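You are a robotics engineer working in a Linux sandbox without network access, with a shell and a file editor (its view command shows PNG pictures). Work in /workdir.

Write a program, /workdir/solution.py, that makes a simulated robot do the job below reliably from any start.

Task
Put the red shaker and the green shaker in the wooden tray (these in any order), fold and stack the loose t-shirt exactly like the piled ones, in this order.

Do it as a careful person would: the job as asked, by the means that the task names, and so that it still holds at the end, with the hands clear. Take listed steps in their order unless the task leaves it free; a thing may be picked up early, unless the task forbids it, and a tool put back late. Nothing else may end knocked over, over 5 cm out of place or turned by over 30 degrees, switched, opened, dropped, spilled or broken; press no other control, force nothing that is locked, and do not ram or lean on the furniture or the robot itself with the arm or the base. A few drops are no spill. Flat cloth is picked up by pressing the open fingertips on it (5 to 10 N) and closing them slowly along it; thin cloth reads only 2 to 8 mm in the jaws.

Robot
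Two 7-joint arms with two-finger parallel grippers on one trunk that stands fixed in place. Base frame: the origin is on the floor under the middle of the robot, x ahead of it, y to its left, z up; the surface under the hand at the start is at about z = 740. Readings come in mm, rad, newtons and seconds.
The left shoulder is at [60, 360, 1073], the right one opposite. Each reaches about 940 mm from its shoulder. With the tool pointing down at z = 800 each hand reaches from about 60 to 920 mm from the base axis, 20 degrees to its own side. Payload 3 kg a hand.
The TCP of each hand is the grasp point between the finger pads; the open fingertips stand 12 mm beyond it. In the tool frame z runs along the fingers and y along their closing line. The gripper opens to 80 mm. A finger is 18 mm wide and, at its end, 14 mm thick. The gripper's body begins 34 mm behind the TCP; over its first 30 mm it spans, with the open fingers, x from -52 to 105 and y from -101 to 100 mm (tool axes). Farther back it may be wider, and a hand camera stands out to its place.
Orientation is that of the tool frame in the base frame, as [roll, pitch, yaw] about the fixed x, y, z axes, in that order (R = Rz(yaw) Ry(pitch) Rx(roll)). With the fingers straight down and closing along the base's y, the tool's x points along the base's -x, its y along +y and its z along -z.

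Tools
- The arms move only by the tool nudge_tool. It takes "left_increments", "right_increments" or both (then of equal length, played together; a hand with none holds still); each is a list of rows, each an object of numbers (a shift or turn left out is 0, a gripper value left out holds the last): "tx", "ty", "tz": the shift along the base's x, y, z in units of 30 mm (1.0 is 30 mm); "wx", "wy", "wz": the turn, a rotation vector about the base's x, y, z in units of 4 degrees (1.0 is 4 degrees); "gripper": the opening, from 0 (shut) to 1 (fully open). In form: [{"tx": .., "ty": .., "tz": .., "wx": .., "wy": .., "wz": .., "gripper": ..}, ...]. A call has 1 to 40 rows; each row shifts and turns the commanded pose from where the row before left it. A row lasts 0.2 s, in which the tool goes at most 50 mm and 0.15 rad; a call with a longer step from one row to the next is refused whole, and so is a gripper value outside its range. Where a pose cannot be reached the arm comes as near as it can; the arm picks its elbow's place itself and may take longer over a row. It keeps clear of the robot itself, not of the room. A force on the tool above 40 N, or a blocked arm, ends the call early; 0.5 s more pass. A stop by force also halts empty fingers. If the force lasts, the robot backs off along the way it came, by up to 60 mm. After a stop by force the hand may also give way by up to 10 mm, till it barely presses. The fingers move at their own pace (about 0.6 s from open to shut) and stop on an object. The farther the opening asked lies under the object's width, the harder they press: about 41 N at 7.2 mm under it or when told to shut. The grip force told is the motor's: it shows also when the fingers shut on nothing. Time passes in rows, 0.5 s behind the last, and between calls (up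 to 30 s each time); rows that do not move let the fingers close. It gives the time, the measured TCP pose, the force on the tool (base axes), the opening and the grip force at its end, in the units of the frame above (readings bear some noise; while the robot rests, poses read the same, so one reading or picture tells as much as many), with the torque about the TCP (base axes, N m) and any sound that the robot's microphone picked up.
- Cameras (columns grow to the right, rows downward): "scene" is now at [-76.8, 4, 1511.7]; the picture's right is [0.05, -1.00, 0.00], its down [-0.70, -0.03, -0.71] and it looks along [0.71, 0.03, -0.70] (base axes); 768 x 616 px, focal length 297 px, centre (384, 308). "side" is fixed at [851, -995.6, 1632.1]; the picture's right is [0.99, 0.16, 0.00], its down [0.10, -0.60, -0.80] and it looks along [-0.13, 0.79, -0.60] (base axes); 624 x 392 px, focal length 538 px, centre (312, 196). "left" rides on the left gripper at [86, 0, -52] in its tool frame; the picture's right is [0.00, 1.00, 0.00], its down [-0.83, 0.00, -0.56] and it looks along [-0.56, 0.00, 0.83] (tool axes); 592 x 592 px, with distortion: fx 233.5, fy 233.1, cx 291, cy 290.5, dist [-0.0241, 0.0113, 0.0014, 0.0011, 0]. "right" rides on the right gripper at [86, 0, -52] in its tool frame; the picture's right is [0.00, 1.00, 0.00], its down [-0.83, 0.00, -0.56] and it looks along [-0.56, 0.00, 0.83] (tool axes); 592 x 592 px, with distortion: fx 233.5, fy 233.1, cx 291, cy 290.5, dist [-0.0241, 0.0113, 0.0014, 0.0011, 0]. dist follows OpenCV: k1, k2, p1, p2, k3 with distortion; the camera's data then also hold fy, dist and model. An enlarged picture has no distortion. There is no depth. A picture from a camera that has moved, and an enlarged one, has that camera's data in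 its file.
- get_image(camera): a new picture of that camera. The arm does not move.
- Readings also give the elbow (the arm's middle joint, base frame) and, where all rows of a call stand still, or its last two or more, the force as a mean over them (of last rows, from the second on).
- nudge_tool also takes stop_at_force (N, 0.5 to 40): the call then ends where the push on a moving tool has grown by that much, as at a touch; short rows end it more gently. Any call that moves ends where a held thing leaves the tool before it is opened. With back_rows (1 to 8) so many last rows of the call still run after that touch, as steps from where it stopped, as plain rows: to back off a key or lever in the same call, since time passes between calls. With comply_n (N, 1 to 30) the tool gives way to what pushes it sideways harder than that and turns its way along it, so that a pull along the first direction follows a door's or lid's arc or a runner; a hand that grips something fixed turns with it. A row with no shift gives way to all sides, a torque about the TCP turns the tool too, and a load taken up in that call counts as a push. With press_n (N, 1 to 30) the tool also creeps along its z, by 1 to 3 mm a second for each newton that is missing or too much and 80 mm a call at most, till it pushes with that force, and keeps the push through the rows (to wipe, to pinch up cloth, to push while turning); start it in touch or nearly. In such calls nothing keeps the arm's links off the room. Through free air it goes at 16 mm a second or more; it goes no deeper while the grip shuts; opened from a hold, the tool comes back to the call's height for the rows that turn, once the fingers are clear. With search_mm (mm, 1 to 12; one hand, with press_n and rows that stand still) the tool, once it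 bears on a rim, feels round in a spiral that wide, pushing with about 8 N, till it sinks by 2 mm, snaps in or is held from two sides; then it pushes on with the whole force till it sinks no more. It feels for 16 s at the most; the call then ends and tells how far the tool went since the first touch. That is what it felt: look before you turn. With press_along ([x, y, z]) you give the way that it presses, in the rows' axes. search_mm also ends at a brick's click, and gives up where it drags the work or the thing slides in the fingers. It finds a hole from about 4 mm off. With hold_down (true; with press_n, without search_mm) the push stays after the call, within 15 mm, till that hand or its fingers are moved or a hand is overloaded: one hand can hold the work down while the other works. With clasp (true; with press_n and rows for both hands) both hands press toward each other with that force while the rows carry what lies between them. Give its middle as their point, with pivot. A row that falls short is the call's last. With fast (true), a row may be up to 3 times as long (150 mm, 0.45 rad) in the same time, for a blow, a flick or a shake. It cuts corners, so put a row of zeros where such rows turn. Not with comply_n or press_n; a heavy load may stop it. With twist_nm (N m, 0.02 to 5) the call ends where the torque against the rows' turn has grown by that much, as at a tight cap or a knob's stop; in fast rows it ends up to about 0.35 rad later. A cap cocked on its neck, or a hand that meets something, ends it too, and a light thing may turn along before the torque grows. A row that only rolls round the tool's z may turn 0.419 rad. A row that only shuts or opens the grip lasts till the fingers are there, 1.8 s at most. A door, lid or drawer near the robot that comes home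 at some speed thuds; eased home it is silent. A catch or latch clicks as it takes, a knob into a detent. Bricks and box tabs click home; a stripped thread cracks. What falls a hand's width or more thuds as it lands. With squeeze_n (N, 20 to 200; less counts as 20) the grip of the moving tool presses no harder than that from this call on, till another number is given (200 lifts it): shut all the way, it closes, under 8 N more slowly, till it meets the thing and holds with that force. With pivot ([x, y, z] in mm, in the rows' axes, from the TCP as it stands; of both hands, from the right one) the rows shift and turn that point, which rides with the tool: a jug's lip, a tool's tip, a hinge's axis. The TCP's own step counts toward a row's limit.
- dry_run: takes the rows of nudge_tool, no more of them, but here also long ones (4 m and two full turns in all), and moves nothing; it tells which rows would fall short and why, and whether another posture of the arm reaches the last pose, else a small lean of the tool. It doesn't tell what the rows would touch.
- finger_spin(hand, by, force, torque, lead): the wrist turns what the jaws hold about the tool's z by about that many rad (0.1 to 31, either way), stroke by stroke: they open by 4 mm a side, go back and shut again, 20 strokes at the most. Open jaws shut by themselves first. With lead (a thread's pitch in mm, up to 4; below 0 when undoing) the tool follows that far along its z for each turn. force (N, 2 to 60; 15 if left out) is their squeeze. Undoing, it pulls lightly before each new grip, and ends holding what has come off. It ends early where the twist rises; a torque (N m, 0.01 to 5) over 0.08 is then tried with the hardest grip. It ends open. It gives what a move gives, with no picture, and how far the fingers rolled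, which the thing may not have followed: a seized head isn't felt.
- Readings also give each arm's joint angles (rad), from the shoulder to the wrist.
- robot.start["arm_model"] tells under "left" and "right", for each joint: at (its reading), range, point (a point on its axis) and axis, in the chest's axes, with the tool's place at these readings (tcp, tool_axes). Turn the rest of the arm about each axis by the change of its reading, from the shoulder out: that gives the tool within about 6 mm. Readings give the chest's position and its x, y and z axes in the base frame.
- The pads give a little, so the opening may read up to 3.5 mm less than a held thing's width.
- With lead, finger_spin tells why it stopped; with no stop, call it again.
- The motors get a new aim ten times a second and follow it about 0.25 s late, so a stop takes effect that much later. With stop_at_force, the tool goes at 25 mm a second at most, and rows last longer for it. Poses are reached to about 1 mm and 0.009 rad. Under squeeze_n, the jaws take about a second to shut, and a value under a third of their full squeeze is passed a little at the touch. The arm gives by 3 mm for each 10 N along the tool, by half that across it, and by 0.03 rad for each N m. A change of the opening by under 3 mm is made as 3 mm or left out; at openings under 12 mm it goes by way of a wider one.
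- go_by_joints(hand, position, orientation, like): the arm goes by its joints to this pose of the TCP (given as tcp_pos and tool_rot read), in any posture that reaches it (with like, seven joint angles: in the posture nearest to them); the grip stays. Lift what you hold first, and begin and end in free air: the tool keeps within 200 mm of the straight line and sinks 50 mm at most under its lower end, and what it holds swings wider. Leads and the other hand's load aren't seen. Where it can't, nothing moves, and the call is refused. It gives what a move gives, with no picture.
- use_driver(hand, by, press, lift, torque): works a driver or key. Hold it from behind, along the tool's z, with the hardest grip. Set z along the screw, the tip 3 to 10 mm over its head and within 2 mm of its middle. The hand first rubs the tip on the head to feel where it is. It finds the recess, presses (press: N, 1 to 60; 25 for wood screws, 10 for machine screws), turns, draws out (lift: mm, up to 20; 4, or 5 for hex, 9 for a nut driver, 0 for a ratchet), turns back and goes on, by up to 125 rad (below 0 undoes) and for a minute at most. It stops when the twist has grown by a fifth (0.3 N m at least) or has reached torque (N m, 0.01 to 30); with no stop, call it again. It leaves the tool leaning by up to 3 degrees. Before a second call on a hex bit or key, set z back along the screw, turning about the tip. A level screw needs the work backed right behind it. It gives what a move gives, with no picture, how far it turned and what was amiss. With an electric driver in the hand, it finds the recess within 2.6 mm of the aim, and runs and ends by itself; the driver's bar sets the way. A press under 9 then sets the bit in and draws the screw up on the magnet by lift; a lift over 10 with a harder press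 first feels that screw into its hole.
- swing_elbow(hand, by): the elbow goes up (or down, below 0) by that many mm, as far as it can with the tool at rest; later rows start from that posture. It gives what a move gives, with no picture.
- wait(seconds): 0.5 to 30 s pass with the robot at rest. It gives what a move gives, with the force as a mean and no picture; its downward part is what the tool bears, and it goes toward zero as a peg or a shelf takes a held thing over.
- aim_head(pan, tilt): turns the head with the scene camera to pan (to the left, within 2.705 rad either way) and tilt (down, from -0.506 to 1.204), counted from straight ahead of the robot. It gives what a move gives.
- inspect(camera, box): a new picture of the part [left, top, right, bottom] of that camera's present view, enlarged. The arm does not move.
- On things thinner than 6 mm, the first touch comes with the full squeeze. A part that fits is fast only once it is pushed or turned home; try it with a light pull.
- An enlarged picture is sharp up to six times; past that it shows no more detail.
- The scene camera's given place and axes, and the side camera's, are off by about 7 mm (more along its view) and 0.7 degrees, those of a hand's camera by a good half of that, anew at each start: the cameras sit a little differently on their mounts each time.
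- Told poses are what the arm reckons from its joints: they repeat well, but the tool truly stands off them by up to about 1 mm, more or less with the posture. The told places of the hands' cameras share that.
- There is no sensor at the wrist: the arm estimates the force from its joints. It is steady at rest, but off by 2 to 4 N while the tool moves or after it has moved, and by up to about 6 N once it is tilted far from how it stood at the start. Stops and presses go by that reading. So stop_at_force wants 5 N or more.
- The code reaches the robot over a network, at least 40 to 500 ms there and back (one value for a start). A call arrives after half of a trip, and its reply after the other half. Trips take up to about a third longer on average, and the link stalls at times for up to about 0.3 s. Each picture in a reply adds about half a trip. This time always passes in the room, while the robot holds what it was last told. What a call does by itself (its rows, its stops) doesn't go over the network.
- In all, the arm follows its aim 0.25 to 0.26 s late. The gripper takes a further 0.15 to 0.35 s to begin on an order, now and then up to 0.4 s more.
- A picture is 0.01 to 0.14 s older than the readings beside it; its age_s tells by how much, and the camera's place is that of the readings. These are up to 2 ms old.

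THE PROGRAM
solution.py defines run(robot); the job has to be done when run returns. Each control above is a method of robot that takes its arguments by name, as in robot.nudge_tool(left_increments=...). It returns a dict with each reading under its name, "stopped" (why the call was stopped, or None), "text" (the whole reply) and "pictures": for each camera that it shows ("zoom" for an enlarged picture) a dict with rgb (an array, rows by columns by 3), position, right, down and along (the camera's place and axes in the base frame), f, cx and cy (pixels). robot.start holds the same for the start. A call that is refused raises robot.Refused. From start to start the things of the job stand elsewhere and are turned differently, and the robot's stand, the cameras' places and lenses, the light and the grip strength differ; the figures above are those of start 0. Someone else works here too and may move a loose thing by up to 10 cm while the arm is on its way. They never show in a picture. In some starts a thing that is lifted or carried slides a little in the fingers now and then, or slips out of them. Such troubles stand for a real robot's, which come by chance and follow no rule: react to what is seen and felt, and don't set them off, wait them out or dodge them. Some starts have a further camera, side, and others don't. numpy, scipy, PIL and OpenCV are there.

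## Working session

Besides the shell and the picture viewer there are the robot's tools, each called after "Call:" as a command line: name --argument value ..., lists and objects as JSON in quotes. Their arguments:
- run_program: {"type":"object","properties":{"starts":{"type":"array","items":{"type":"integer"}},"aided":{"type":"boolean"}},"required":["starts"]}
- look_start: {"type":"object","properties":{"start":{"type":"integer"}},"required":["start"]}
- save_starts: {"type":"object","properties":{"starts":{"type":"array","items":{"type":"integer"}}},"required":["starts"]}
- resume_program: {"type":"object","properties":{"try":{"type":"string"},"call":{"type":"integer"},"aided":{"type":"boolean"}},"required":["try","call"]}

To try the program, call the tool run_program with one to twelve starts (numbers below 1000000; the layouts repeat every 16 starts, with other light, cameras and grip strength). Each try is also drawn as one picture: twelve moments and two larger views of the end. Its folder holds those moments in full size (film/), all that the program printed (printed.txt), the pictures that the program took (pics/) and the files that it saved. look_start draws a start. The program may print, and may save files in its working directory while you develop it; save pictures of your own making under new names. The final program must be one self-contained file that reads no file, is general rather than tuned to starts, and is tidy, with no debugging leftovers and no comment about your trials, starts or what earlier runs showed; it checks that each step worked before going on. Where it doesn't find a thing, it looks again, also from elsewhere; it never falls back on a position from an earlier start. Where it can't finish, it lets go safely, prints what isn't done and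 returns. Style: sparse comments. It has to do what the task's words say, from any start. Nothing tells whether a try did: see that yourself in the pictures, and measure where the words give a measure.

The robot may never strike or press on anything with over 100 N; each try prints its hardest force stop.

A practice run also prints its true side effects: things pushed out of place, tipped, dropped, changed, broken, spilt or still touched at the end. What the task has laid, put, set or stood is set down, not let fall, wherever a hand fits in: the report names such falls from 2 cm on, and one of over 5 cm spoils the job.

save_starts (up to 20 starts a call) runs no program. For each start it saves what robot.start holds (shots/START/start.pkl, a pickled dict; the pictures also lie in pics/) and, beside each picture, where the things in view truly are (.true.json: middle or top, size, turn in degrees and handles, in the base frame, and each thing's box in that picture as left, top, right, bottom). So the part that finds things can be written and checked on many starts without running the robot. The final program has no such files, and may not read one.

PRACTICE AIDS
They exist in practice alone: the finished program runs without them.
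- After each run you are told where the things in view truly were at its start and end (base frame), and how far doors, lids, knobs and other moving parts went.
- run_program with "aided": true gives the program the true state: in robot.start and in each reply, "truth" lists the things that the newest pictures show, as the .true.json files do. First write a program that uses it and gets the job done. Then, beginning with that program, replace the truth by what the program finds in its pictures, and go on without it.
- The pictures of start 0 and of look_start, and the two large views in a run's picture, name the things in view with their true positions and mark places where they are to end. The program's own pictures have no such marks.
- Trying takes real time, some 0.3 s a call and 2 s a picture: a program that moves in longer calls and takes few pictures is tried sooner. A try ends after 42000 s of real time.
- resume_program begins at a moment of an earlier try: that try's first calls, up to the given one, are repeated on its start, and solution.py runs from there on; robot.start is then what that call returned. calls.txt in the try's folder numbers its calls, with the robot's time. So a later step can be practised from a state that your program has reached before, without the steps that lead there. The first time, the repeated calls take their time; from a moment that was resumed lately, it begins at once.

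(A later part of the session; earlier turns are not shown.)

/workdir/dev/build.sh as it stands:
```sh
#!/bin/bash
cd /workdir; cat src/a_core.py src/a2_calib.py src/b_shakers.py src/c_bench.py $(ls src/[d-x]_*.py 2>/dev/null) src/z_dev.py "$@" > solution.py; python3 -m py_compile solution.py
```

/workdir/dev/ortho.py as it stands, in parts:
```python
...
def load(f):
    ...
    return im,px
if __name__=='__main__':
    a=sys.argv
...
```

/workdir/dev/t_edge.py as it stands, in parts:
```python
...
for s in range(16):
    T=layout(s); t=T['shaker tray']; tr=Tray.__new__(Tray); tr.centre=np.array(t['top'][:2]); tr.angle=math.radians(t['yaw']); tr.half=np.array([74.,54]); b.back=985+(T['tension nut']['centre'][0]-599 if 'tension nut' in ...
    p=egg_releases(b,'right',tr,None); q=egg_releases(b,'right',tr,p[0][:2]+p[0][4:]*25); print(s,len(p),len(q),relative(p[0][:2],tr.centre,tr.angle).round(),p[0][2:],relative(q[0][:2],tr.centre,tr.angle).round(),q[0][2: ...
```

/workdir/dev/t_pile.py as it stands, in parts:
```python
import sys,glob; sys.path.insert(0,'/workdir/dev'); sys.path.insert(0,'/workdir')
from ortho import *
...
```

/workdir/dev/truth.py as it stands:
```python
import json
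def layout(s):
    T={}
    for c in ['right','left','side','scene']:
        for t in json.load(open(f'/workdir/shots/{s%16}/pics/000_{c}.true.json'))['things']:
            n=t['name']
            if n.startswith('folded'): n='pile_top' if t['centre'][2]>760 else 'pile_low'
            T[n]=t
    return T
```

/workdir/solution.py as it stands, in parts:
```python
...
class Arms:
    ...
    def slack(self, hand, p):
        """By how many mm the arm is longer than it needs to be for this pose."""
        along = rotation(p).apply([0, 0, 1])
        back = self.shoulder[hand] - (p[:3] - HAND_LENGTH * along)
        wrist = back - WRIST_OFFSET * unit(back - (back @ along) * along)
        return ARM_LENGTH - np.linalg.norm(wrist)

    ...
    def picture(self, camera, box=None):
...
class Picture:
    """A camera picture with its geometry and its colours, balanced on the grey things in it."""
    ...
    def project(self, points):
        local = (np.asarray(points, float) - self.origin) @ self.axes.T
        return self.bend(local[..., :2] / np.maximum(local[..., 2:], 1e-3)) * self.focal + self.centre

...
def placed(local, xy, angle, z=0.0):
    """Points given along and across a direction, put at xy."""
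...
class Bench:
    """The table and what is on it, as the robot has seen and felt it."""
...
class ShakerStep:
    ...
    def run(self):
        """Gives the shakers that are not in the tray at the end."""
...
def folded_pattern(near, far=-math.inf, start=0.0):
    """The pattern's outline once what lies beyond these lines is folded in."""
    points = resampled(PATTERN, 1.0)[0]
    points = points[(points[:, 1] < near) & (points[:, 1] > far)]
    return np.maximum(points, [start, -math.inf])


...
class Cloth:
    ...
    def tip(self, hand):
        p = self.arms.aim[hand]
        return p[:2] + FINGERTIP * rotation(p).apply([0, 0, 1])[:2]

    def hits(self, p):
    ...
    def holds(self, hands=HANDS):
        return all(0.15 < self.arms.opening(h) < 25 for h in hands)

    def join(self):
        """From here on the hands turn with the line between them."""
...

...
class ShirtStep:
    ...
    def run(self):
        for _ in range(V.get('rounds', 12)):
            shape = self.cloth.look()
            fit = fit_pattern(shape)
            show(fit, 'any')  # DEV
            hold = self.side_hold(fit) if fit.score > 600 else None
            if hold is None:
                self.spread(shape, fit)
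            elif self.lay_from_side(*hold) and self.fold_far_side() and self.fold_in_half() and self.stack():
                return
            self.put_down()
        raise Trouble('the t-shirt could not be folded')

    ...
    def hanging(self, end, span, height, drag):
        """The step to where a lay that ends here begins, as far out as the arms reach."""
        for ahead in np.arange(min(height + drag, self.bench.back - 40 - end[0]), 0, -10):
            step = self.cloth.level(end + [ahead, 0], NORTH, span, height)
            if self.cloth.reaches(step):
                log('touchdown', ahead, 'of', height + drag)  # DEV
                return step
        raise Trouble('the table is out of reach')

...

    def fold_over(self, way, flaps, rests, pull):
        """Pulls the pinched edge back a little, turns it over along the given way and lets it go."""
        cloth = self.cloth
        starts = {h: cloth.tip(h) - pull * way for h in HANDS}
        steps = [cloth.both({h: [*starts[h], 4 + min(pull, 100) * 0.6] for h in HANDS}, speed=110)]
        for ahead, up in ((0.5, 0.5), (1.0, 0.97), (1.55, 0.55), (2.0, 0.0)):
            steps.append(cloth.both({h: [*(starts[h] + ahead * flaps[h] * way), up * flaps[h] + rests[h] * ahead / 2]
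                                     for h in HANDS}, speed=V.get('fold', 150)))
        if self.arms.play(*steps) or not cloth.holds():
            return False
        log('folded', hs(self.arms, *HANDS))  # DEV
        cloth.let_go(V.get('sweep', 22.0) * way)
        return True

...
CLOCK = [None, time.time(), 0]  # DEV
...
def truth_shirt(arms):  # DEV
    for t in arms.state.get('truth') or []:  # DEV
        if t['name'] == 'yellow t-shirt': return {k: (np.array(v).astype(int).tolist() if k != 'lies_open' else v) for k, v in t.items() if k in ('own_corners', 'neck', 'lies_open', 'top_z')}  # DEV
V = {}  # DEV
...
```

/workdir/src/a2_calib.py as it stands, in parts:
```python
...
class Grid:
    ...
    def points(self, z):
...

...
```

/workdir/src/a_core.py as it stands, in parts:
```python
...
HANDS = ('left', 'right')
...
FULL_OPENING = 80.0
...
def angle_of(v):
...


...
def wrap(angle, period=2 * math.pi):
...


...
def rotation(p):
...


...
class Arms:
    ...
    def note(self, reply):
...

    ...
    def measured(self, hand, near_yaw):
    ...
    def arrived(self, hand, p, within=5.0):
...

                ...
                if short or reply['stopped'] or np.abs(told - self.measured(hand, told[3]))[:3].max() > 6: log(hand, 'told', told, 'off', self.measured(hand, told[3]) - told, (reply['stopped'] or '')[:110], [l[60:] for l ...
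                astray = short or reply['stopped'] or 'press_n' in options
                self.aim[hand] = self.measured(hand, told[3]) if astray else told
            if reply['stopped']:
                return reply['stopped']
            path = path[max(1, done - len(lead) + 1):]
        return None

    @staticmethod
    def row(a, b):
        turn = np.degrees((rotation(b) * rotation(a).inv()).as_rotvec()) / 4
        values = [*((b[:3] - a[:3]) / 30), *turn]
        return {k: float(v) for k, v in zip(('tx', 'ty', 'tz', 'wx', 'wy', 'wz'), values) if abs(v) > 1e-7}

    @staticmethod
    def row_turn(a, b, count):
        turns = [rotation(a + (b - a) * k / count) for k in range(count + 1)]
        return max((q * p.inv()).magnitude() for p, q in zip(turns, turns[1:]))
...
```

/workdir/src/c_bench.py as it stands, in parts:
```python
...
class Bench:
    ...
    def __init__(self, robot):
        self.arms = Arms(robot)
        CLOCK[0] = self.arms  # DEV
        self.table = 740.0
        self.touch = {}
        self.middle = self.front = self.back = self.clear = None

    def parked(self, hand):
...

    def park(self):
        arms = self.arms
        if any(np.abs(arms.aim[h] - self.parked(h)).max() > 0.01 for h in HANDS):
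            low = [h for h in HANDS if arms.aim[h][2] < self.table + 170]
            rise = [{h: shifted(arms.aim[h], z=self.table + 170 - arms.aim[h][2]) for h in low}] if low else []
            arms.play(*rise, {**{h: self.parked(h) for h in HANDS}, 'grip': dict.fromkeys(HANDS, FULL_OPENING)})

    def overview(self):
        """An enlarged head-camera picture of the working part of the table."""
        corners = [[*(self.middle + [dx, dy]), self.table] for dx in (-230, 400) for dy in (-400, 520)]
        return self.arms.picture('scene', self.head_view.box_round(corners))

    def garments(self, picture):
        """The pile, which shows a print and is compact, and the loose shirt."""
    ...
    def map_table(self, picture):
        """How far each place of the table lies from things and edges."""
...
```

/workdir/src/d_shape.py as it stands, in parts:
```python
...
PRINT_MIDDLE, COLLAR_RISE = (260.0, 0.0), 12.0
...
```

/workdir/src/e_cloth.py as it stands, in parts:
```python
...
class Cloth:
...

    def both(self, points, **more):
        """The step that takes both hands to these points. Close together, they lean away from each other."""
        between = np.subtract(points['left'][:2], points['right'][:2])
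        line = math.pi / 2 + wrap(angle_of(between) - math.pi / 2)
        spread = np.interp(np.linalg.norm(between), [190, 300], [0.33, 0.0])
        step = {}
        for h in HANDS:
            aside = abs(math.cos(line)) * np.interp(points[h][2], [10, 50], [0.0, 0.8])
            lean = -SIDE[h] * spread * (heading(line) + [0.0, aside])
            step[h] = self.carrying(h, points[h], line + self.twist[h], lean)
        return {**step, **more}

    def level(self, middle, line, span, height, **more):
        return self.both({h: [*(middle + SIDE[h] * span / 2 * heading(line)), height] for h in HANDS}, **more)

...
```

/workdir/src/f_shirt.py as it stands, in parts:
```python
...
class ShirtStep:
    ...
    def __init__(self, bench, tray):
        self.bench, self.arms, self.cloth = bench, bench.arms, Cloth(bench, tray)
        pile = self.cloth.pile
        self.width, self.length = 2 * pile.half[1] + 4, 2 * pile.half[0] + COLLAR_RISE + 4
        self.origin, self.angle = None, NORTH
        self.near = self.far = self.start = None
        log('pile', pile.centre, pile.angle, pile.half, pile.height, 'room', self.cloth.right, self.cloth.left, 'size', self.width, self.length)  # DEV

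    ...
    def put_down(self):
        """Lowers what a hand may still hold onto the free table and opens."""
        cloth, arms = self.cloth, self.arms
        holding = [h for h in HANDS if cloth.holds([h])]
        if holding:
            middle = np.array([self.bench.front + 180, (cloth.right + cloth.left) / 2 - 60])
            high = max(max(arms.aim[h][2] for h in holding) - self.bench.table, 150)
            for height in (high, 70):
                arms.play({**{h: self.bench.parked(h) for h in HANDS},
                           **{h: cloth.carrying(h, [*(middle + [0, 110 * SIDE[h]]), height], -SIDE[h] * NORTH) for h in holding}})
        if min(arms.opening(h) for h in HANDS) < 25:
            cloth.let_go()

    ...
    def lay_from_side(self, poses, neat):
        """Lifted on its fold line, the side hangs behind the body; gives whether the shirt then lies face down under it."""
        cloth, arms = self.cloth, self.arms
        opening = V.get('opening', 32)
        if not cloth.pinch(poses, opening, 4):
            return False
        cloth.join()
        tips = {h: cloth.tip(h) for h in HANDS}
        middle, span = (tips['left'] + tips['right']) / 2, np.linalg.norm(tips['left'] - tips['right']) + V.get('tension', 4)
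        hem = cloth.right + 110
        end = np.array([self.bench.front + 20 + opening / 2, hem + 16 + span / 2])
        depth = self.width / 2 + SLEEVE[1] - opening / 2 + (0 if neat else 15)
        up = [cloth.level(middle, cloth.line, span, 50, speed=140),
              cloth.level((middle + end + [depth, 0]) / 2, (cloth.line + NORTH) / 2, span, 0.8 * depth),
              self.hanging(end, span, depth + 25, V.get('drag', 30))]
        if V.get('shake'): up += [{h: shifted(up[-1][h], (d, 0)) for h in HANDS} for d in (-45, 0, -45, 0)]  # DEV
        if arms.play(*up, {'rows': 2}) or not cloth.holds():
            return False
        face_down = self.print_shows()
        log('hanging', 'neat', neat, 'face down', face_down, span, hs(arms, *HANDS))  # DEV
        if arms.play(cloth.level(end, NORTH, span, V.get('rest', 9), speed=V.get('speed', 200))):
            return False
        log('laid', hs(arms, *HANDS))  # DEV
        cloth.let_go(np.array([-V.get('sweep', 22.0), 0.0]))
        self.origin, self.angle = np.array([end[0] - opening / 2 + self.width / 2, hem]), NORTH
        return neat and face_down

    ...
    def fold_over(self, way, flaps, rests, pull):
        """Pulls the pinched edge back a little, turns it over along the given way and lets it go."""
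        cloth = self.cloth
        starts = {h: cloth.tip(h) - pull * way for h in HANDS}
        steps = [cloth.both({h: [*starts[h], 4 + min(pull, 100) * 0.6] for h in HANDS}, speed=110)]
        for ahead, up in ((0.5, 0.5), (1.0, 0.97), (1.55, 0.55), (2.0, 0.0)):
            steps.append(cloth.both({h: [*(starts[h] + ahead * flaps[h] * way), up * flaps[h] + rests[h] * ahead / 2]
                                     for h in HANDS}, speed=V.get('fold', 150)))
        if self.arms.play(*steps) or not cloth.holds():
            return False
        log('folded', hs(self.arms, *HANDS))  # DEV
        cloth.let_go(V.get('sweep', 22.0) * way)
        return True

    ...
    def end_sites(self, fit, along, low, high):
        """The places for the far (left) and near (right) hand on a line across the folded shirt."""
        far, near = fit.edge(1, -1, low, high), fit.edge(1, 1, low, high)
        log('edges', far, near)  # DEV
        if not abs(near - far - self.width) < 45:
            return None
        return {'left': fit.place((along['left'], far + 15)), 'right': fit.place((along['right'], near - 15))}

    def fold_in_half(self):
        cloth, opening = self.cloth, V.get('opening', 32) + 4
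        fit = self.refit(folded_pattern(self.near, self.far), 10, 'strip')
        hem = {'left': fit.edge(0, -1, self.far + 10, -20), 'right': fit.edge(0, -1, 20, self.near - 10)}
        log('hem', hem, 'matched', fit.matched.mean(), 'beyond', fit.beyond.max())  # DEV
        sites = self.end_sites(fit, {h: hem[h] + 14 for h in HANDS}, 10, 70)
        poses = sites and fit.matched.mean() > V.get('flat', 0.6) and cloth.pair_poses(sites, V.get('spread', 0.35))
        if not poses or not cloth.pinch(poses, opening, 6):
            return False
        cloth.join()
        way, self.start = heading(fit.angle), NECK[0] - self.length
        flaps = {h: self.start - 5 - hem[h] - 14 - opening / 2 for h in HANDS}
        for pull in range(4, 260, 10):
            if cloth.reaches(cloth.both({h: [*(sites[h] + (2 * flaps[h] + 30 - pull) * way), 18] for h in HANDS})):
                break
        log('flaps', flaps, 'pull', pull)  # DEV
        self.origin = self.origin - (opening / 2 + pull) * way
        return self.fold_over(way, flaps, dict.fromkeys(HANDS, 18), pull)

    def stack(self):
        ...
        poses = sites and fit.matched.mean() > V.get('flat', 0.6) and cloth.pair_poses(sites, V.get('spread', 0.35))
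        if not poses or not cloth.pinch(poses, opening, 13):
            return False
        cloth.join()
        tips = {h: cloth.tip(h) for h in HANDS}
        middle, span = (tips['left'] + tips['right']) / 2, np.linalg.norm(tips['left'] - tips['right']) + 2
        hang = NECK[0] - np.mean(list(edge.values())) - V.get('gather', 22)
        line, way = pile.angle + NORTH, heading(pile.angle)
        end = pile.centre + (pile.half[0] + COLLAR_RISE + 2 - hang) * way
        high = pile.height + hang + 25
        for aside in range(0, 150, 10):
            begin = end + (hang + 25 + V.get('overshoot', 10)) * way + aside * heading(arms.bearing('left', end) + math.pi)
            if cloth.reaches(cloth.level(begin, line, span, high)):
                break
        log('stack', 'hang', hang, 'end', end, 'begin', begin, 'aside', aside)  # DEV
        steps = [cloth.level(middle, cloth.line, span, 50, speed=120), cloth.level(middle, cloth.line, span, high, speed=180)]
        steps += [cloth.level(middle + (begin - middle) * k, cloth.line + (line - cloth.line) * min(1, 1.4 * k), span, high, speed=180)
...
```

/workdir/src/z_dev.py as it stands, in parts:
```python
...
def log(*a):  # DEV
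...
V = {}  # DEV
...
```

```bash
cd /workdir; python3 - <<'E'
p='/workdir/src/e_cloth.py'; s=open(p).read()
s=s.replace('''    def both(self, points, **more):
        """The step that takes both hands to these points. Close together, they lean away from each other."""
        between = np.subtract(points['left'][:2], points['right'][:2])
        line = math.pi / 2 + wrap(angle_of(between) - math.pi / 2)
        spread = np.interp(np.linalg.norm(between), [190, 300], [0.33, 0.0])
''','''    def both(self, points, line, **more):
        """The step that takes both hands to these points. Close together, they lean away from each other."""
        spread = np.interp(math.dist(points['left'][:2], points['right'][:2]), [190, 280], [0.33, 0.0])
''')
s=s.replace("height] for h in HANDS}, **more)","height] for h in HANDS}, line, **more)")
open(p,'w').write(s)
p='/workdir/src/f_shirt.py'; s=open(p).read()
s=s.replace("for h in HANDS}, speed=110)]","for h in HANDS}, cloth.line, speed=110)]")
s=s.replace("for h in HANDS}, speed=V.get('fold', 150)))","for h in HANDS}, cloth.line, speed=V.get('fold', 150)))")
s=s.replace("* way), 18] for h in HANDS})):","* way), 18] for h in HANDS}, cloth.line)):")
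s=s.replace("2 * pile.half[1] + 4, 2 * pile.half[0] + COLLAR_RISE + 4","2 * pile.half[1] + 5, 2 * pile.half[0] + COLLAR_RISE + 12")
s=s.replace("COLLAR_RISE + 2 - hang","COLLAR_RISE + 4 - hang")
s=s.replace("        hem = cloth.right + 110\n","        hem = max(cloth.right + 110, min(-90.0, cloth.left - 490))\n")
s=s.replace("        if not abs(near - far - self.width) < 45:","        if not abs(near - far - self.width) < 45 or np.isnan(list(along.values())).any():")
s=s.replace('''        if holding:
            middle''','''        if any(arms.aim[h][2] > self.bench.table + 70 for h in holding):
            middle''')
open(p,'w').write(s)
p='/workdir/src/c_bench.py'; s=open(p).read()
s=s.replace('''dict.fromkeys(HANDS, FULL_OPENING)})

''','''dict.fromkeys(HANDS, FULL_OPENING)})
        for hand in HANDS:
            joints = np.array(arms.state[hand + '_joint angles'])
            if np.abs(joints - self.postures.setdefault(hand, joints)).max() > 0.9:
                log('posture', hand, joints, self.postures[hand])  # DEV
                arms.unwind(hand, self.parked(hand), self.postures[hand])

''',1)
s=s.replace("        self.touch = {}\n","        self.touch, self.postures = {}, {}\n")
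open(p,'w').write(s)
p='/workdir/src/a_core.py'; s=open(p).read()
s=s.replace('''    @staticmethod
    def row(a, b):''','''    def unwind(self, hand, p, joints):
        """Takes up a pose anew, in the posture nearest to these joint angles."""
        try:
            self.note(self.robot.go_by_joints(hand=hand, position=p[:3].tolist(), like=joints.tolist(),
                                              orientation=rotation(p).as_euler('xyz').tolist()))
        except self.robot.Refused as e:
            log('unwind refused', e)  # DEV
            return
        self.aim[hand] = p if self.arrived(hand, p, 2) else self.measured(hand, p[3])

    @staticmethod
    def row(a, b):''')
open(p,'w').write(s)
E
python3 - <<'E'
import pickle,glob,numpy as np
st=pickle.load(open('/workdir/shots/0/start.pkl','rb')); print([k for k in st.keys()])
for d in ('007_start0','007_start9','006_start15','007_start12'):
    for f in sorted(glob.glob('/workdir/runs/%s/p*.pkl'%d)):
        r=pickle.load(open(f,'rb')); s=r[1]
        k=[x for x in s if 'joint' in x and 'allow' not in x]
        if abs(s['left_tcp_pos'][1]-600)<3 and abs(s['right_tcp_pos'][1]+600)<3: print(d,f[-7:-4],[np.round(s[x],1).tolist() for x in k])
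print(k)
E
```

```text
['stopped', 'text', 't', 'left_tcp_pos', 'left_tool_rot', 'left_wrist_force', 'left_wrist_torque', 'left_opening', 'left_finger_force', 'left_joint angles', 'left_elbow', 'right_tcp_pos', 'right_tool_rot', 'right_wrist_force', 'right_wrist_torque', 'right_opening', 'right_finger_force', 'right_joint angles', 'right_elbow', 'chest position', 'chest axes', 'head pan, tilt', 'pictures', 'arm_model']
007_start0 p01 [[-0.2, -0.7, -0.4, 2.5, -0.3, 1.3, -0.5], [-0.2, -0.7, -0.4, 2.5, -0.3, 1.3, -0.5]]
007_start0 p02 [[-0.2, -0.7, -0.4, 2.5, -0.3, 1.3, -0.5], [-0.2, -0.7, -0.4, 2.5, -0.3, 1.3, -0.5]]
007_start0 p03 [[-0.2, -0.7, -0.4, 2.5, -0.3, 1.3, -0.5], [-0.2, -0.7, -0.4, 2.5, -0.3, 1.3, -0.5]]
007_start0 p12 [[-0.3, -0.7, -0.4, 2.5, -0.2, 1.3, -0.5], [-0.7, -0.6, 0.0, 2.5, 0.0, 1.2, -0.7]]
007_start0 p16 [[-0.3, -0.7, -0.3, 2.5, -0.2, 1.3, -0.5], [-2.6, 1.2, 2.3, 2.5, -0.8, 1.6, 0.0]]
007_start0 p20 [[-0.3, -0.7, -0.3, 2.5, -0.2, 1.3, -0.5], [-1.7, -0.9, 0.8, 2.5, 0.6, 1.4, -1.3]]
007_start0 p21 [[-0.3, -0.7, -0.3, 2.5, -0.2, 1.3, -0.5], [-1.7, -0.9, 0.8, 2.5, 0.6, 1.4, -1.3]]
007_start0 p27 [[-0.6, -0.6, -0.1, 2.5, -0.1, 1.2, -0.7], [-1.7, -0.9, 0.8, 2.5, 0.6, 1.4, -1.3]]
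007_start0 p30 [[-0.7, -0.6, 0.0, 2.5, 0.0, 1.2, -0.7], [-1.6, -0.8, 0.7, 2.5, 0.5, 1.4, -1.2]]
007_start0 p31 [[-0.7, -0.6, 0.0, 2.5, 0.0, 1.2, -0.7], [-1.6, -0.8, 0.7, 2.5, 0.5, 1.4, -1.2]]
007_start9 p01 [[-0.2, -0.7, -0.5, 2.5, -0.3, 1.3, -0.5], [-0.2, -0.7, -0.4, 2.5, -0.3, 1.3, -0.5]]
007_start9 p02 [[-0.2, -0.7, -0.5, 2.5, -0.3, 1.3, -0.5], [-0.2, -0.7, -0.4, 2.5, -0.3, 1.3, -0.5]]
007_start9 p03 [[-0.2, -0.7, -0.5, 2.5, -0.3, 1.3, -0.5], [-0.2, -0.7, -0.4, 2.5, -0.3, 1.3, -0.5]]
007_start9 p12 [[-0.2, -0.7, -0.4, 2.5, -0.3, 1.3, -0.5], [-0.7, -0.6, -0.0, 2.5, 0.0, 1.2, -0.7]]
007_start9 p16 [[-0.2, -0.7, -0.4, 2.5, -0.3, 1.3, -0.5], [-2.6, 1.2, 2.3, 2.5, -0.8, 1.6, 0.0]]
007_start9 p20 [[-0.2, -0.7, -0.4, 2.5, -0.3, 1.3, -0.5], [-1.7, -0.9, 0.8, 2.5, 0.6, 1.4, -1.3]]
007_start9 p21 [[-0.2, -0.7, -0.4, 2.5, -0.3, 1.3, -0.5], [-1.7, -0.9, 0.8, 2.5, 0.6, 1.4, -1.3]]
007_start9 p27 [[-0.4, -0.6, -0.3, 2.5, -0.2, 1.2, -0.6], [-1.7, -0.9, 0.8, 2.5, 0.6, 1.4, -1.3]]
007_start9 p30 [[-0.4, -0.6, -0.3, 2.5, -0.2, 1.2, -0.6], [-0.8, -0.6, 0.0, 2.5, 0.0, 1.2, -0.7]]
007_start9 p31 [[-0.4, -0.6, -0.3, 2.5, -0.2, 1.2, -0.6], [-0.8, -0.6, 0.0, 2.5, 0.0, 1.2, -0.7]]
006_start15 p01 [[-0.1, -0.7, -0.5, 2.5, -0.3, 1.3, -0.4], [-0.3, -0.7, -0.4, 2.5, -0.2, 1.3, -0.5]]
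006_start15 p02 [[-0.1, -0.7, -0.5, 2.5, -0.3, 1.3, -0.4], [-0.3, -0.7, -0.4, 2.5, -0.2, 1.3, -0.5]]
006_start15 p03 [[-0.1, -0.7, -0.5, 2.5, -0.3, 1.3, -0.4], [-0.3, -0.7, -0.4, 2.5, -0.2, 1.3, -0.5]]
006_start15 p12 [[-0.5, -0.6, -0.2, 2.5, -0.1, 1.2, -0.6], [-0.4, -0.6, -0.3, 2.5, -0.2, 1.2, -0.6]]
006_start15 p17 [[-0.5, -0.6, -0.2, 2.5, -0.1, 1.2, -0.6], [-0.7, -0.6, -0.0, 2.5, -0.0, 1.2, -0.7]]
006_start15 p22 [[-0.5, -0.6, -0.2, 2.5, -0.1, 1.2, -0.6], [-0.9, -0.6, 0.1, 2.5, 0.1, 1.2, -0.8]]
007_start12 p01 [[-0.2, -0.7, -0.4, 2.5, -0.3, 1.3, -0.5], [-0.3, -0.7, -0.4, 2.5, -0.2, 1.3, -0.5]]
007_start12 p02 [[-0.2, -0.7, -0.4, 2.5, -0.3, 1.3, -0.5], [-0.3, -0.7, -0.4, 2.5, -0.2, 1.3, -0.5]]
007_start12 p03 [[-0.2, -0.7, -0.4, 2.5, -0.3, 1.3, -0.5], [-0.3, -0.7, -0.4, 2.5, -0.2, 1.3, -0.5]]
007_start12 p12 [[-0.1, -0.7, -0.6, 2.5, -0.4, 1.3, -0.4], [-0.8, -0.6, 0.1, 2.5, 0.1, 1.2, -0.8]]
007_start12 p16 [[-0.1, -0.7, -0.6, 2.5, -0.4, 1.3, -0.4], [-2.6, 1.2, 2.3, 2.5, -0.8, 1.6, 0.0]]
007_start12 p20 [[-0.1, -0.7, -0.5, 2.5, -0.4, 1.3, -0.4], [-1.7, -0.9, 0.7, 2.5, 0.6, 1.4, -1.2]]
007_start12 p21 [[-0.1, -0.7, -0.5, 2.5, -0.4, 1.3, -0.4], [-1.7, -0.9, 0.7, 2.5, 0.6, 1.4, -1.2]]
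007_start12 p26 [[-2.6, 1.2, 2.3, 2.5, -0.8, 1.6, 0.0], [-1.5, -0.8, 0.6, 2.5, 0.4, 1.3, -1.1]]
007_start12 p29 [[-2.6, 1.2, 2.3, 2.5, -0.8, 1.6, 0.0], [-1.3, -0.7, 0.5, 2.5, 0.3, 1.3, -1.0]]
007_start12 p30 [[-2.6, 1.2, 2.3, 2.5, -0.8, 1.6, 0.0], [-1.3, -0.7, 0.5, 2.5, 0.3, 1.3, -1.0]]
['left_joint angles', 'right_joint angles']
```

```bash
cd /workdir; cat > dev/mock.py <<'E'
import sys,pickle,cv2,numpy as np,math,os
sys.path.insert(0,'/workdir'); sys.path.insert(0,'/workdir/dev')
import solution as S
from truth import layout
from scipy.spatial.transform import Rotation as R
os.makedirs('/workdir/tmp/mock',exist_ok=True); os.chdir('/workdir/tmp/mock')
OFF=[(0,0),(0,0),(0,100),(-50,-150),(-100,-300),(0,100),(0,100),(0,50),(0,100),(0,0),(0,-100),(0,150),(0,0),(-100,-200),(0,100),(-150,-150)]
class Robot:
    class Refused(Exception): pass
    def __init__(s,k):
        s.start=pickle.load(open('/workdir/shots/%d/start.pkl'%k,'rb')); s.st={a:b for a,b in s.start.items() if a!='pictures'}
        s.T=layout(k); s.off=np.array(OFF[k],float); s.arms=None; s.step=None; s.worst=[]; s.printed=None
        c=np.array(s.T['yellow t-shirt']['centre'][:2]); s.shirt=c+np.array([(86,-103),(0,-115),(-30,-70),(-80,-60),(-106,40),(-50,75),(-30,135),(50,100),(80,50)],float)
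        s.lays=0
    def dry_run(s,**k): return {'text':'ok'}
    def nudge_tool(s,left_increments=None,right_increments=None,**opt):
        n=0; low={}
        for h,rows in (('left',left_increments),('right',right_increments)):
            if rows is None: continue
            n=len(rows); assert 0<n<=40
            p=np.array(s.st[h+'_tcp_pos'],float); r=R.from_euler('xyz',s.st[h+'_tool_rot'])
            for row in rows:
                d=np.array([row.get(k,0) for k in ('tx','ty','tz')])*30; w=np.radians(np.array([row.get(k,0) for k in ('wx','wy','wz')])*4)
                assert np.isfinite(d).all() and np.linalg.norm(d)<=50 and np.linalg.norm(w)<=0.15,(d,w)
                p=p+d; r=R.from_rotvec(w)*r
                if 'gripper' in row:
                    was=s.st[h+'_opening']; s.st[h+'_opening']=row['gripper']*80 or 3.0
                    if was<10 and row['gripper']>0 and h=='right': s.event='open'
                s.st[h+'_tcp_pos']=p.tolist(); s.st[h+'_tool_rot']=r.as_euler('xyz').tolist()
                if s.arms:
                    q=s.arms.measured(h,0.); sl=s.arms.slack(h,q)
                    if sl<2 and sl<low.get(h,(9,))[0]: low[h]=(round(sl),q.round(2))
                    if s.step and s.step.cloth.hits(q): low[h+' hits']=(0,q.round(2))
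        s.st['t']+=n*0.2+0.7
        if low: S.log('  !!',low); s.worst.append(low)
        return {**s.st,'stopped':None,'text':''}
    def render(s,d):
        p=S.Picture({**d,'rgb':np.zeros(d['shape'],np.uint8)}); im=np.full(d['shape'],(120,80,50),np.uint8)
        def poly(pts,col,z=None):
            pts=np.asarray(pts,float)
            if z is not None: pts=np.column_stack([pts,np.full(len(pts),z)])
            cv2.fillPoly(im,[p.project(pts).round().astype(np.int32)],col)
        g=np.array([(x,y) for x,y in [(450,y) for y in range(-370,591,40)]+[(1100,y) for y in range(591,-371,-40)]],float)
        poly(g+s.off,(150,150,150),740)
        t=s.T['pile_top']; c=np.array(t['centre'][:2]); a=math.radians(t['yaw']+90)
        box=S.placed([(x*98,y*90,z) for x in(-1,1) for y in(-1,1) for z in (745,770)],c,a)
        cv2.fillPoly(im,[cv2.convexHull(p.project(box).round().astype(np.int32))],(230,190,70))
        poly(S.placed([(-75,-32),(-75,32),(-43,32),(-43,-32)],c,a),(220,60,50),774)
        st=s.step
        if st:
            cl=st.cloth; L,Rr=(cl.tip(h) for h in S.HANDS); hold=[cl.holds([h]) for h in S.HANDS]
            if hold==[True,False]: s.shirt=L+np.array([(30,0),(60,-250),(20,-380),(-60,-300),(-30,0)],float)
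            if all(hold):
                z=s.arms.aim['left'][2]; poly([[*L,z],[*Rr,z],[*Rr,z-300],[*L,z-300]],(230,190,70))
                if s.lays!=2: m=0.7*L+0.3*Rr; poly([[m[0],m[1]+dy,z-dz] for dy,dz in((-16,60),(16,60),(16,124),(-16,124))],(220,60,50))
                return im
        poly(s.shirt,(230,190,70),743)
        return im
    def pic(s,camera,box=None):
        if camera=='scene':
            d=dict(s.start['pictures']['scene']); d['shape']=(616,768,3)
            if box:
                k=min(768/(box[2]-box[0]),616/(box[3]-box[1])); d['f']*=k; d['cx']=(d['cx']-box[0])*k; d['cy']=(d['cy']-box[1])*k
        elif camera=='side': d=dict(s.start['pictures']['side']); d['shape']=(392,624,3)
        else:
            d=dict(s.start['pictures'][camera]); r=R.from_euler('xyz',s.st[camera+'_tool_rot']); d['shape']=(592,592,3)
            d.update(position=np.array(s.st[camera+'_tcp_pos'])+r.apply([86,0,-52]),right=r.apply([0,1,0]),down=r.apply([-0.829,0,-0.559]),along=r.apply([-0.559,0,0.829]))
        d['rgb']=s.render(d); s.st['t']+=0.3
        return {**s.st,'pictures':{camera if box is None else 'zoom':d}}
    def get_image(s,camera): return s.pic(camera)
    def inspect(s,camera,box): return s.pic(camera,box)
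class FakeTray: pass
def go(k,variant=None):
    open('log.txt','w').close(); S.CLOCK[2]=0; S.V.clear(); S.V.update(variant or {})
    r=Robot(k); b=S.Bench(r); r.arms=b.arms
    b.middle=(np.array(r.T['pile_top']['centre'][:2])+r.T['yellow t-shirt']['centre'][:2])/2
    b.head_view=b.arms.picture('scene'); b.front,b.back=450+r.off[0],985+r.off[0]; b.touch=dict.fromkeys(S.HANDS,752.2)
    tray=FakeTray(); tray.centre=np.array(r.T['shaker tray']['top'][:2]); tray.angle=math.radians(r.T['shaker tray']['yaw']); tray.half=np.array([75,55.])
    st=getattr(S,'DevStep',S.ShirtStep)(b,tray); r.step=st; cl=st.cloth
    old=cl.let_go
    def let_go(*a,**kw):
        L,Rr=(cl.tip(h) for h in S.HANDS); who=sys._getframe(1).f_code.co_name; old(*a,**kw); r.lays+=1
        if who=='spread':
            d=np.array([(488,-40),(500,380),(560,455),(600,420),(700,355),(745,320),(735,285),(762,180),(792,95),(692,75),(682,128)],float)
            F=S.placed(np.array([S.HEM,S.ARMPIT,S.CUFF,S.SLEEVE,S.SHOULDER,S.NECK,(420,22),(420,-22),(432,-53),(380,-142),(330,-230)],float)*[1,1]-S.HEM,Rr,math.radians(141))
            r.shirt=S.placed(np.array([S.HEM,S.ARMPIT,S.CUFF,S.SLEEVE,S.SHOULDER,S.NECK,(420,22),(420,-22),(432,-53),(380,-142),(310,-245)],float)*[1,-1]-[0,-155],Rr-[10,15],math.radians(90-53))
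        elif who in('lay_from_side','lay_by_corners'): r.shirt=S.placed(S.folded_pattern(st.width/2),np.array([b.front+20+92,Rr[1]-16]),math.pi/2)
        elif who=='fold_over': r.shirt=S.placed(S.folded_pattern(st.near,st.far,st.start or 0.),st.origin,st.angle)
    cl.let_go=let_go
    try: st.run(); res='ok'
    except S.Trouble as e: res=repr(e)
    L=open('log.txt').read()
    print(k,res,'t %.0f'%r.st['t'],[l.split('] ')[1] for l in L.split('\n') if 'touchdown' in l][:2],[l.split('pull')[1] for l in L.split('\n') if 'pull' in l],[l.split('aside')[1] for l in L.split('\n') if 'aside' in l],r.worst[:4])
    return L
if __name__=='__main__':
    ks=[int(a) for a in sys.argv[1:]]
    for k in ks: L=go(k)
    if len(ks)==1: print('\n'.join(l[:170] for l in L.split('\n') if ' None' not in l))
E
dev/build.sh; python3 dev/mock.py 0 2>&1 | tail -70
```

```text
Traceback (most recent call last):
  File "/workdir/dev/mock.py", line 97, in <module>
    for k in ks: L=go(k)
                   ~~^^^
  File "/workdir/dev/mock.py", line 79, in go
    st=getattr(S,'DevStep',S.ShirtStep)(b,tray); r.step=st; cl=st.cloth
  File "/workdir/solution.py", line 1172, in __init__
    self.bench, self.arms, self.cloth = bench, bench.arms, Cloth(bench, tray)
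                                                           ~~~~~^^^^^^^^^^^^^
  File "/workdir/solution.py", line 984, in __init__
    self.right, self.left = self.measure_room(picture)
                            ~~~~~~~~~~~~~~~~~^^^^^^^^^
  File "/workdir/solution.py", line 1006, in measure_room
    bench, grid = self.bench, self.bench.grid
                              ^^^^^^^^^^^^^^^
AttributeError: 'Bench' object has no attribute 'grid'
```

```bash
cd /workdir; python3 - <<'E'
p='/workdir/src/e_cloth.py'; s=open(p).read()
s=s.replace('''        bench, grid = self.bench, self.bench.grid
        bench.map_table(picture)
''','''        bench = self.bench
        bench.map_table(picture)
        grid = bench.grid
''')
open(p,'w').write(s)
E
dev/build.sh; python3 dev/mock.py 0 2>&1 | tail -70
```

```text
0 ok t 167 ['touchdown 370 of 370', 'touchdown 404.5190738957155 of 404.5190738957155'] [' 4'] [' 0'] [{'left hits': (0, array([510.  , 438.85, 770.2 ,  -1.57,  -0.  ,  -0.  ]))}]
[6.3|0] pile [ 598.56 -229.98] -0.07196801910136008 [101.43  94.02] 34.0 room -129.90254251725182 518.0 size 193.038147791431 226.85402012078174
[9.3|1] fit any score 334 origin [423.27  77.52] angle 38 matched 0.20 area 33
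[15.1|1] tips [array([815.19,  78.63]), array([732.59,  61.76]), array([651.24, 117.76]), array([624.6 , 214.34]), array([701.3 , 309.26]), array([810.82, 223.57]), array
[18.1|1] down l[797.  91. 748.] o50.0 f0 F[0. 0. 0.]
[20.0|1] shut l[797.  91. 748.] o3.0 f0 F[0. 0. 0.] dz [np.float64(-4.0)]
[27.4|1] ends [array([635.57,  31.  ]), array([575.86,  96.61])]
[32.1|1] down r[636.  31. 758.] o46.0 f0 F[0. 0. 0.]
[34.0|1] shut r[636.  31. 758.] o3.0 f0 F[0. 0. 0.] dz [np.float64(6.0)]
[37.6|1] taut 489.59999999999997 357.3426510157366 [620.  388.  152.1] l[ 600.  449. 1142.] o3.0 f0 F[0. 0. 0.] r[ 600.  -61. 1142.] o3.0 f0 F[0. 0. 0.]
[37.6|1] touchdown 370 of 370
[42.5|1]   !! {'left hits': (0, array([510.  , 438.85, 770.2 ,  -1.57,  -0.  ,  -0.  ]))}
[48.2|2] fit any score 1021 origin [407.53  58.31] angle 37 matched 0.62 area 105
[48.2|2] side 1 [1.   0.74 0.   0.  ]
[48.2|2] side -1 [1.   1.   0.18 1.  ]
[53.7|2] down l[772. 211. 757.] o32.0 f0 F[0. 0. 0.] r[512. -45. 757.] o32.0 f0 F[0. 0. 0.]
[55.6|2] shut l[772. 211. 757.] o3.0 f0 F[0. 0. 0.] r[512. -45. 757.] o3.0 f0 F[0. 0. 0.] dz [np.float64(5.0), np.float64(5.0)]
[55.6|2] touchdown 404.5190738957155 of 404.5190738957155
[59.8|2] print share 0.0233612736631101
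[59.8|2] hanging neat False face down True 368.4861593273477 l[ 886.  365. 1128.] o3.0 f0 F[0. 0. 0.] r[ 883.   -7. 1128.] o3.0 f0 F[0. 0. 0.]
[63.3|2] laid l[486. 365. 761.] o3.0 f0 F[0. 0. 0.] r[486.  -4. 761.] o3.0 f0 F[0. 0. 0.]
[69.4|3] fit any score 1041 origin [562.91 -19.89] angle 90 matched 0.63 area 114
[69.4|3] side 1 [0.6  0.   0.47 0.  ]
[69.4|3] side -1 [1. 1. 1. 1.]
[74.1|3] down l[660. 364. 757.] o32.0 f0 F[0. 0. 0.] r[659.  -5. 757.] o32.0 f0 F[0. 0. 0.]
[76.0|3] shut l[660. 364. 757.] o3.0 f0 F[0. 0. 0.] r[659.  -5. 757.] o3.0 f0 F[0. 0. 0.] dz [np.float64(5.0), np.float64(5.0)]
[76.0|3] touchdown 389.5190738957155 of 389.5190738957155
[79.8|3] print share 0.0
[79.8|3] hanging neat True face down False 372.8462620267469 l[ 872.  369. 1113.] o3.0 f0 F[0. 0. 0.] r[ 869.   -7. 1113.] o3.0 f0 F[0. 0. 0.]
[83.3|3] laid l[486. 369. 761.] o3.0 f0 F[0. 0. 0.] r[486.  -4. 761.] o3.0 f0 F[0. 0. 0.]
[89.4|4] fit any score 1041 origin [562.91 -19.89] angle 90 matched 0.63 area 114
[89.4|4] side 1 [0.6  0.   0.47 0.  ]
[89.4|4] side -1 [1. 1. 1. 1.]
[94.1|4] down l[660. 364. 757.] o32.0 f0 F[0. 0. 0.] r[659.  -5. 757.] o32.0 f0 F[0. 0. 0.]
[96.0|4] shut l[660. 364. 757.] o3.0 f0 F[0. 0. 0.] r[659.  -5. 757.] o3.0 f0 F[0. 0. 0.] dz [np.float64(5.0), np.float64(5.0)]
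[96.0|4] touchdown 389.5190738957155 of 389.5190738957155
[99.8|4] print share 0.02323903776790771
[99.8|4] hanging neat True face down True 372.84626220556066 l[ 872.  369. 1113.] o3.0 f0 F[0. 0. 0.] r[ 869.   -7. 1113.] o3.0 f0 F[0. 0. 0.]
[103.3|4] laid l[486. 369. 761.] o3.0 f0 F[0. 0. 0.] r[486.  -4. 761.] o3.0 f0 F[0. 0. 0.]
[109.4|4] fit one side score 1428 origin [562.34 -19.88] angle 90 matched 1.00 area 114
[109.4|4] near crease [96.35 96.89] matched 0.9989483912436676 beyond 2.787320496849897
[114.3|4] down l[800. 282. 756.] o32.0 f0 F[0. 0. 0.] r[705.  -6. 756.] o32.0 f0 F[0. 0. 0.]
[116.2|4] shut l[800. 282. 756.] o3.0 f0 F[0. 0. 0.] r[705.  -6. 756.] o3.0 f0 F[0. 0. 0.] dz [np.float64(4.0), np.float64(4.0)]
[116.2|4] flaps {'left': np.float64(122.66600066420341), 'right': np.float64(27.398273639354898)}
[119.5|4] folded l[559. 282. 767.] o3.0 f0 F[0. 0. 0.] r[654.  -6. 761.] o3.0 f0 F[0. 0. 0.]
[125.8|5] fit strip score 1219 origin [580.33 -20.38] angle 90 matched 1.00 area 81
[125.8|5] hem {'left': np.float64(-0.5500127467448651), 'right': np.float64(-0.469289438223258)} matched 0.9993571571587534 beyond 1.3858220831539807
[125.8|5] edges -96.65168911556435 95.52684536303137
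[132.3|5] down l[666.  -7. 761.] o36.0 f0 F[0. 0. 0.] r[496.  -7. 761.] o36.0 f0 F[0. 0. 0.]
[134.2|5] shut l[666.  -7. 761.] o3.0 f0 F[0. 0. 0.] r[496.  -7. 761.] o3.0 f0 F[0. 0. 0.] dz [np.float64(7.0), np.float64(7.0)]
[134.2|5] flaps {'left': np.float64(168.69599262596313), 'right': np.float64(168.61526931744152)} pull 4
[138.5|5] folded l[666. 327. 772.] o3.0 f0 F[0. 0. 0.] r[496. 326. 772.] o3.0 f0 F[0. 0. 0.]
[146.2|5] fit packet score 809 origin [574.34 -44.26] angle 90 matched 1.00 area 41
[146.2|5] fold edge {'left': np.float64(205.46402794299323), 'right': np.float64(205.25770712512715)} matched 0.999204990984594 beyond 1.615319906812057
[146.2|5] edges -96.12349749259957 95.82250633433131
[152.7|5] down l[660. 177. 768.] o40.0 f0 F[0. 0. 0.] r[490. 177. 768.] o40.0 f0 F[0. 0. 0.]
[154.6|5] shut l[660. 177. 768.] o3.0 f0 F[0. 0. 0.] r[490. 177. 768.] o3.0 f0 F[0. 0. 0.] dz [np.float64(14.0), np.float64(14.0)]
[154.6|5] stack hang 204.6391324659398 end [ 511.58 -223.71] begin [ 750.6  -240.94] aside 0
[160.9|5] over pile l[ 754. -153. 1017.] o3.0 f0 F[0. 0. 0.] r[ 744. -327. 1017.] o3.0 f0 F[0. 0. 0.]
[165.0|5] on pile l[ 518. -138.  802.] o3.0 f0 F[0. 0. 0.] r[ 505. -310.  802.] o3.0 f0 F[0. 0. 0.]
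```

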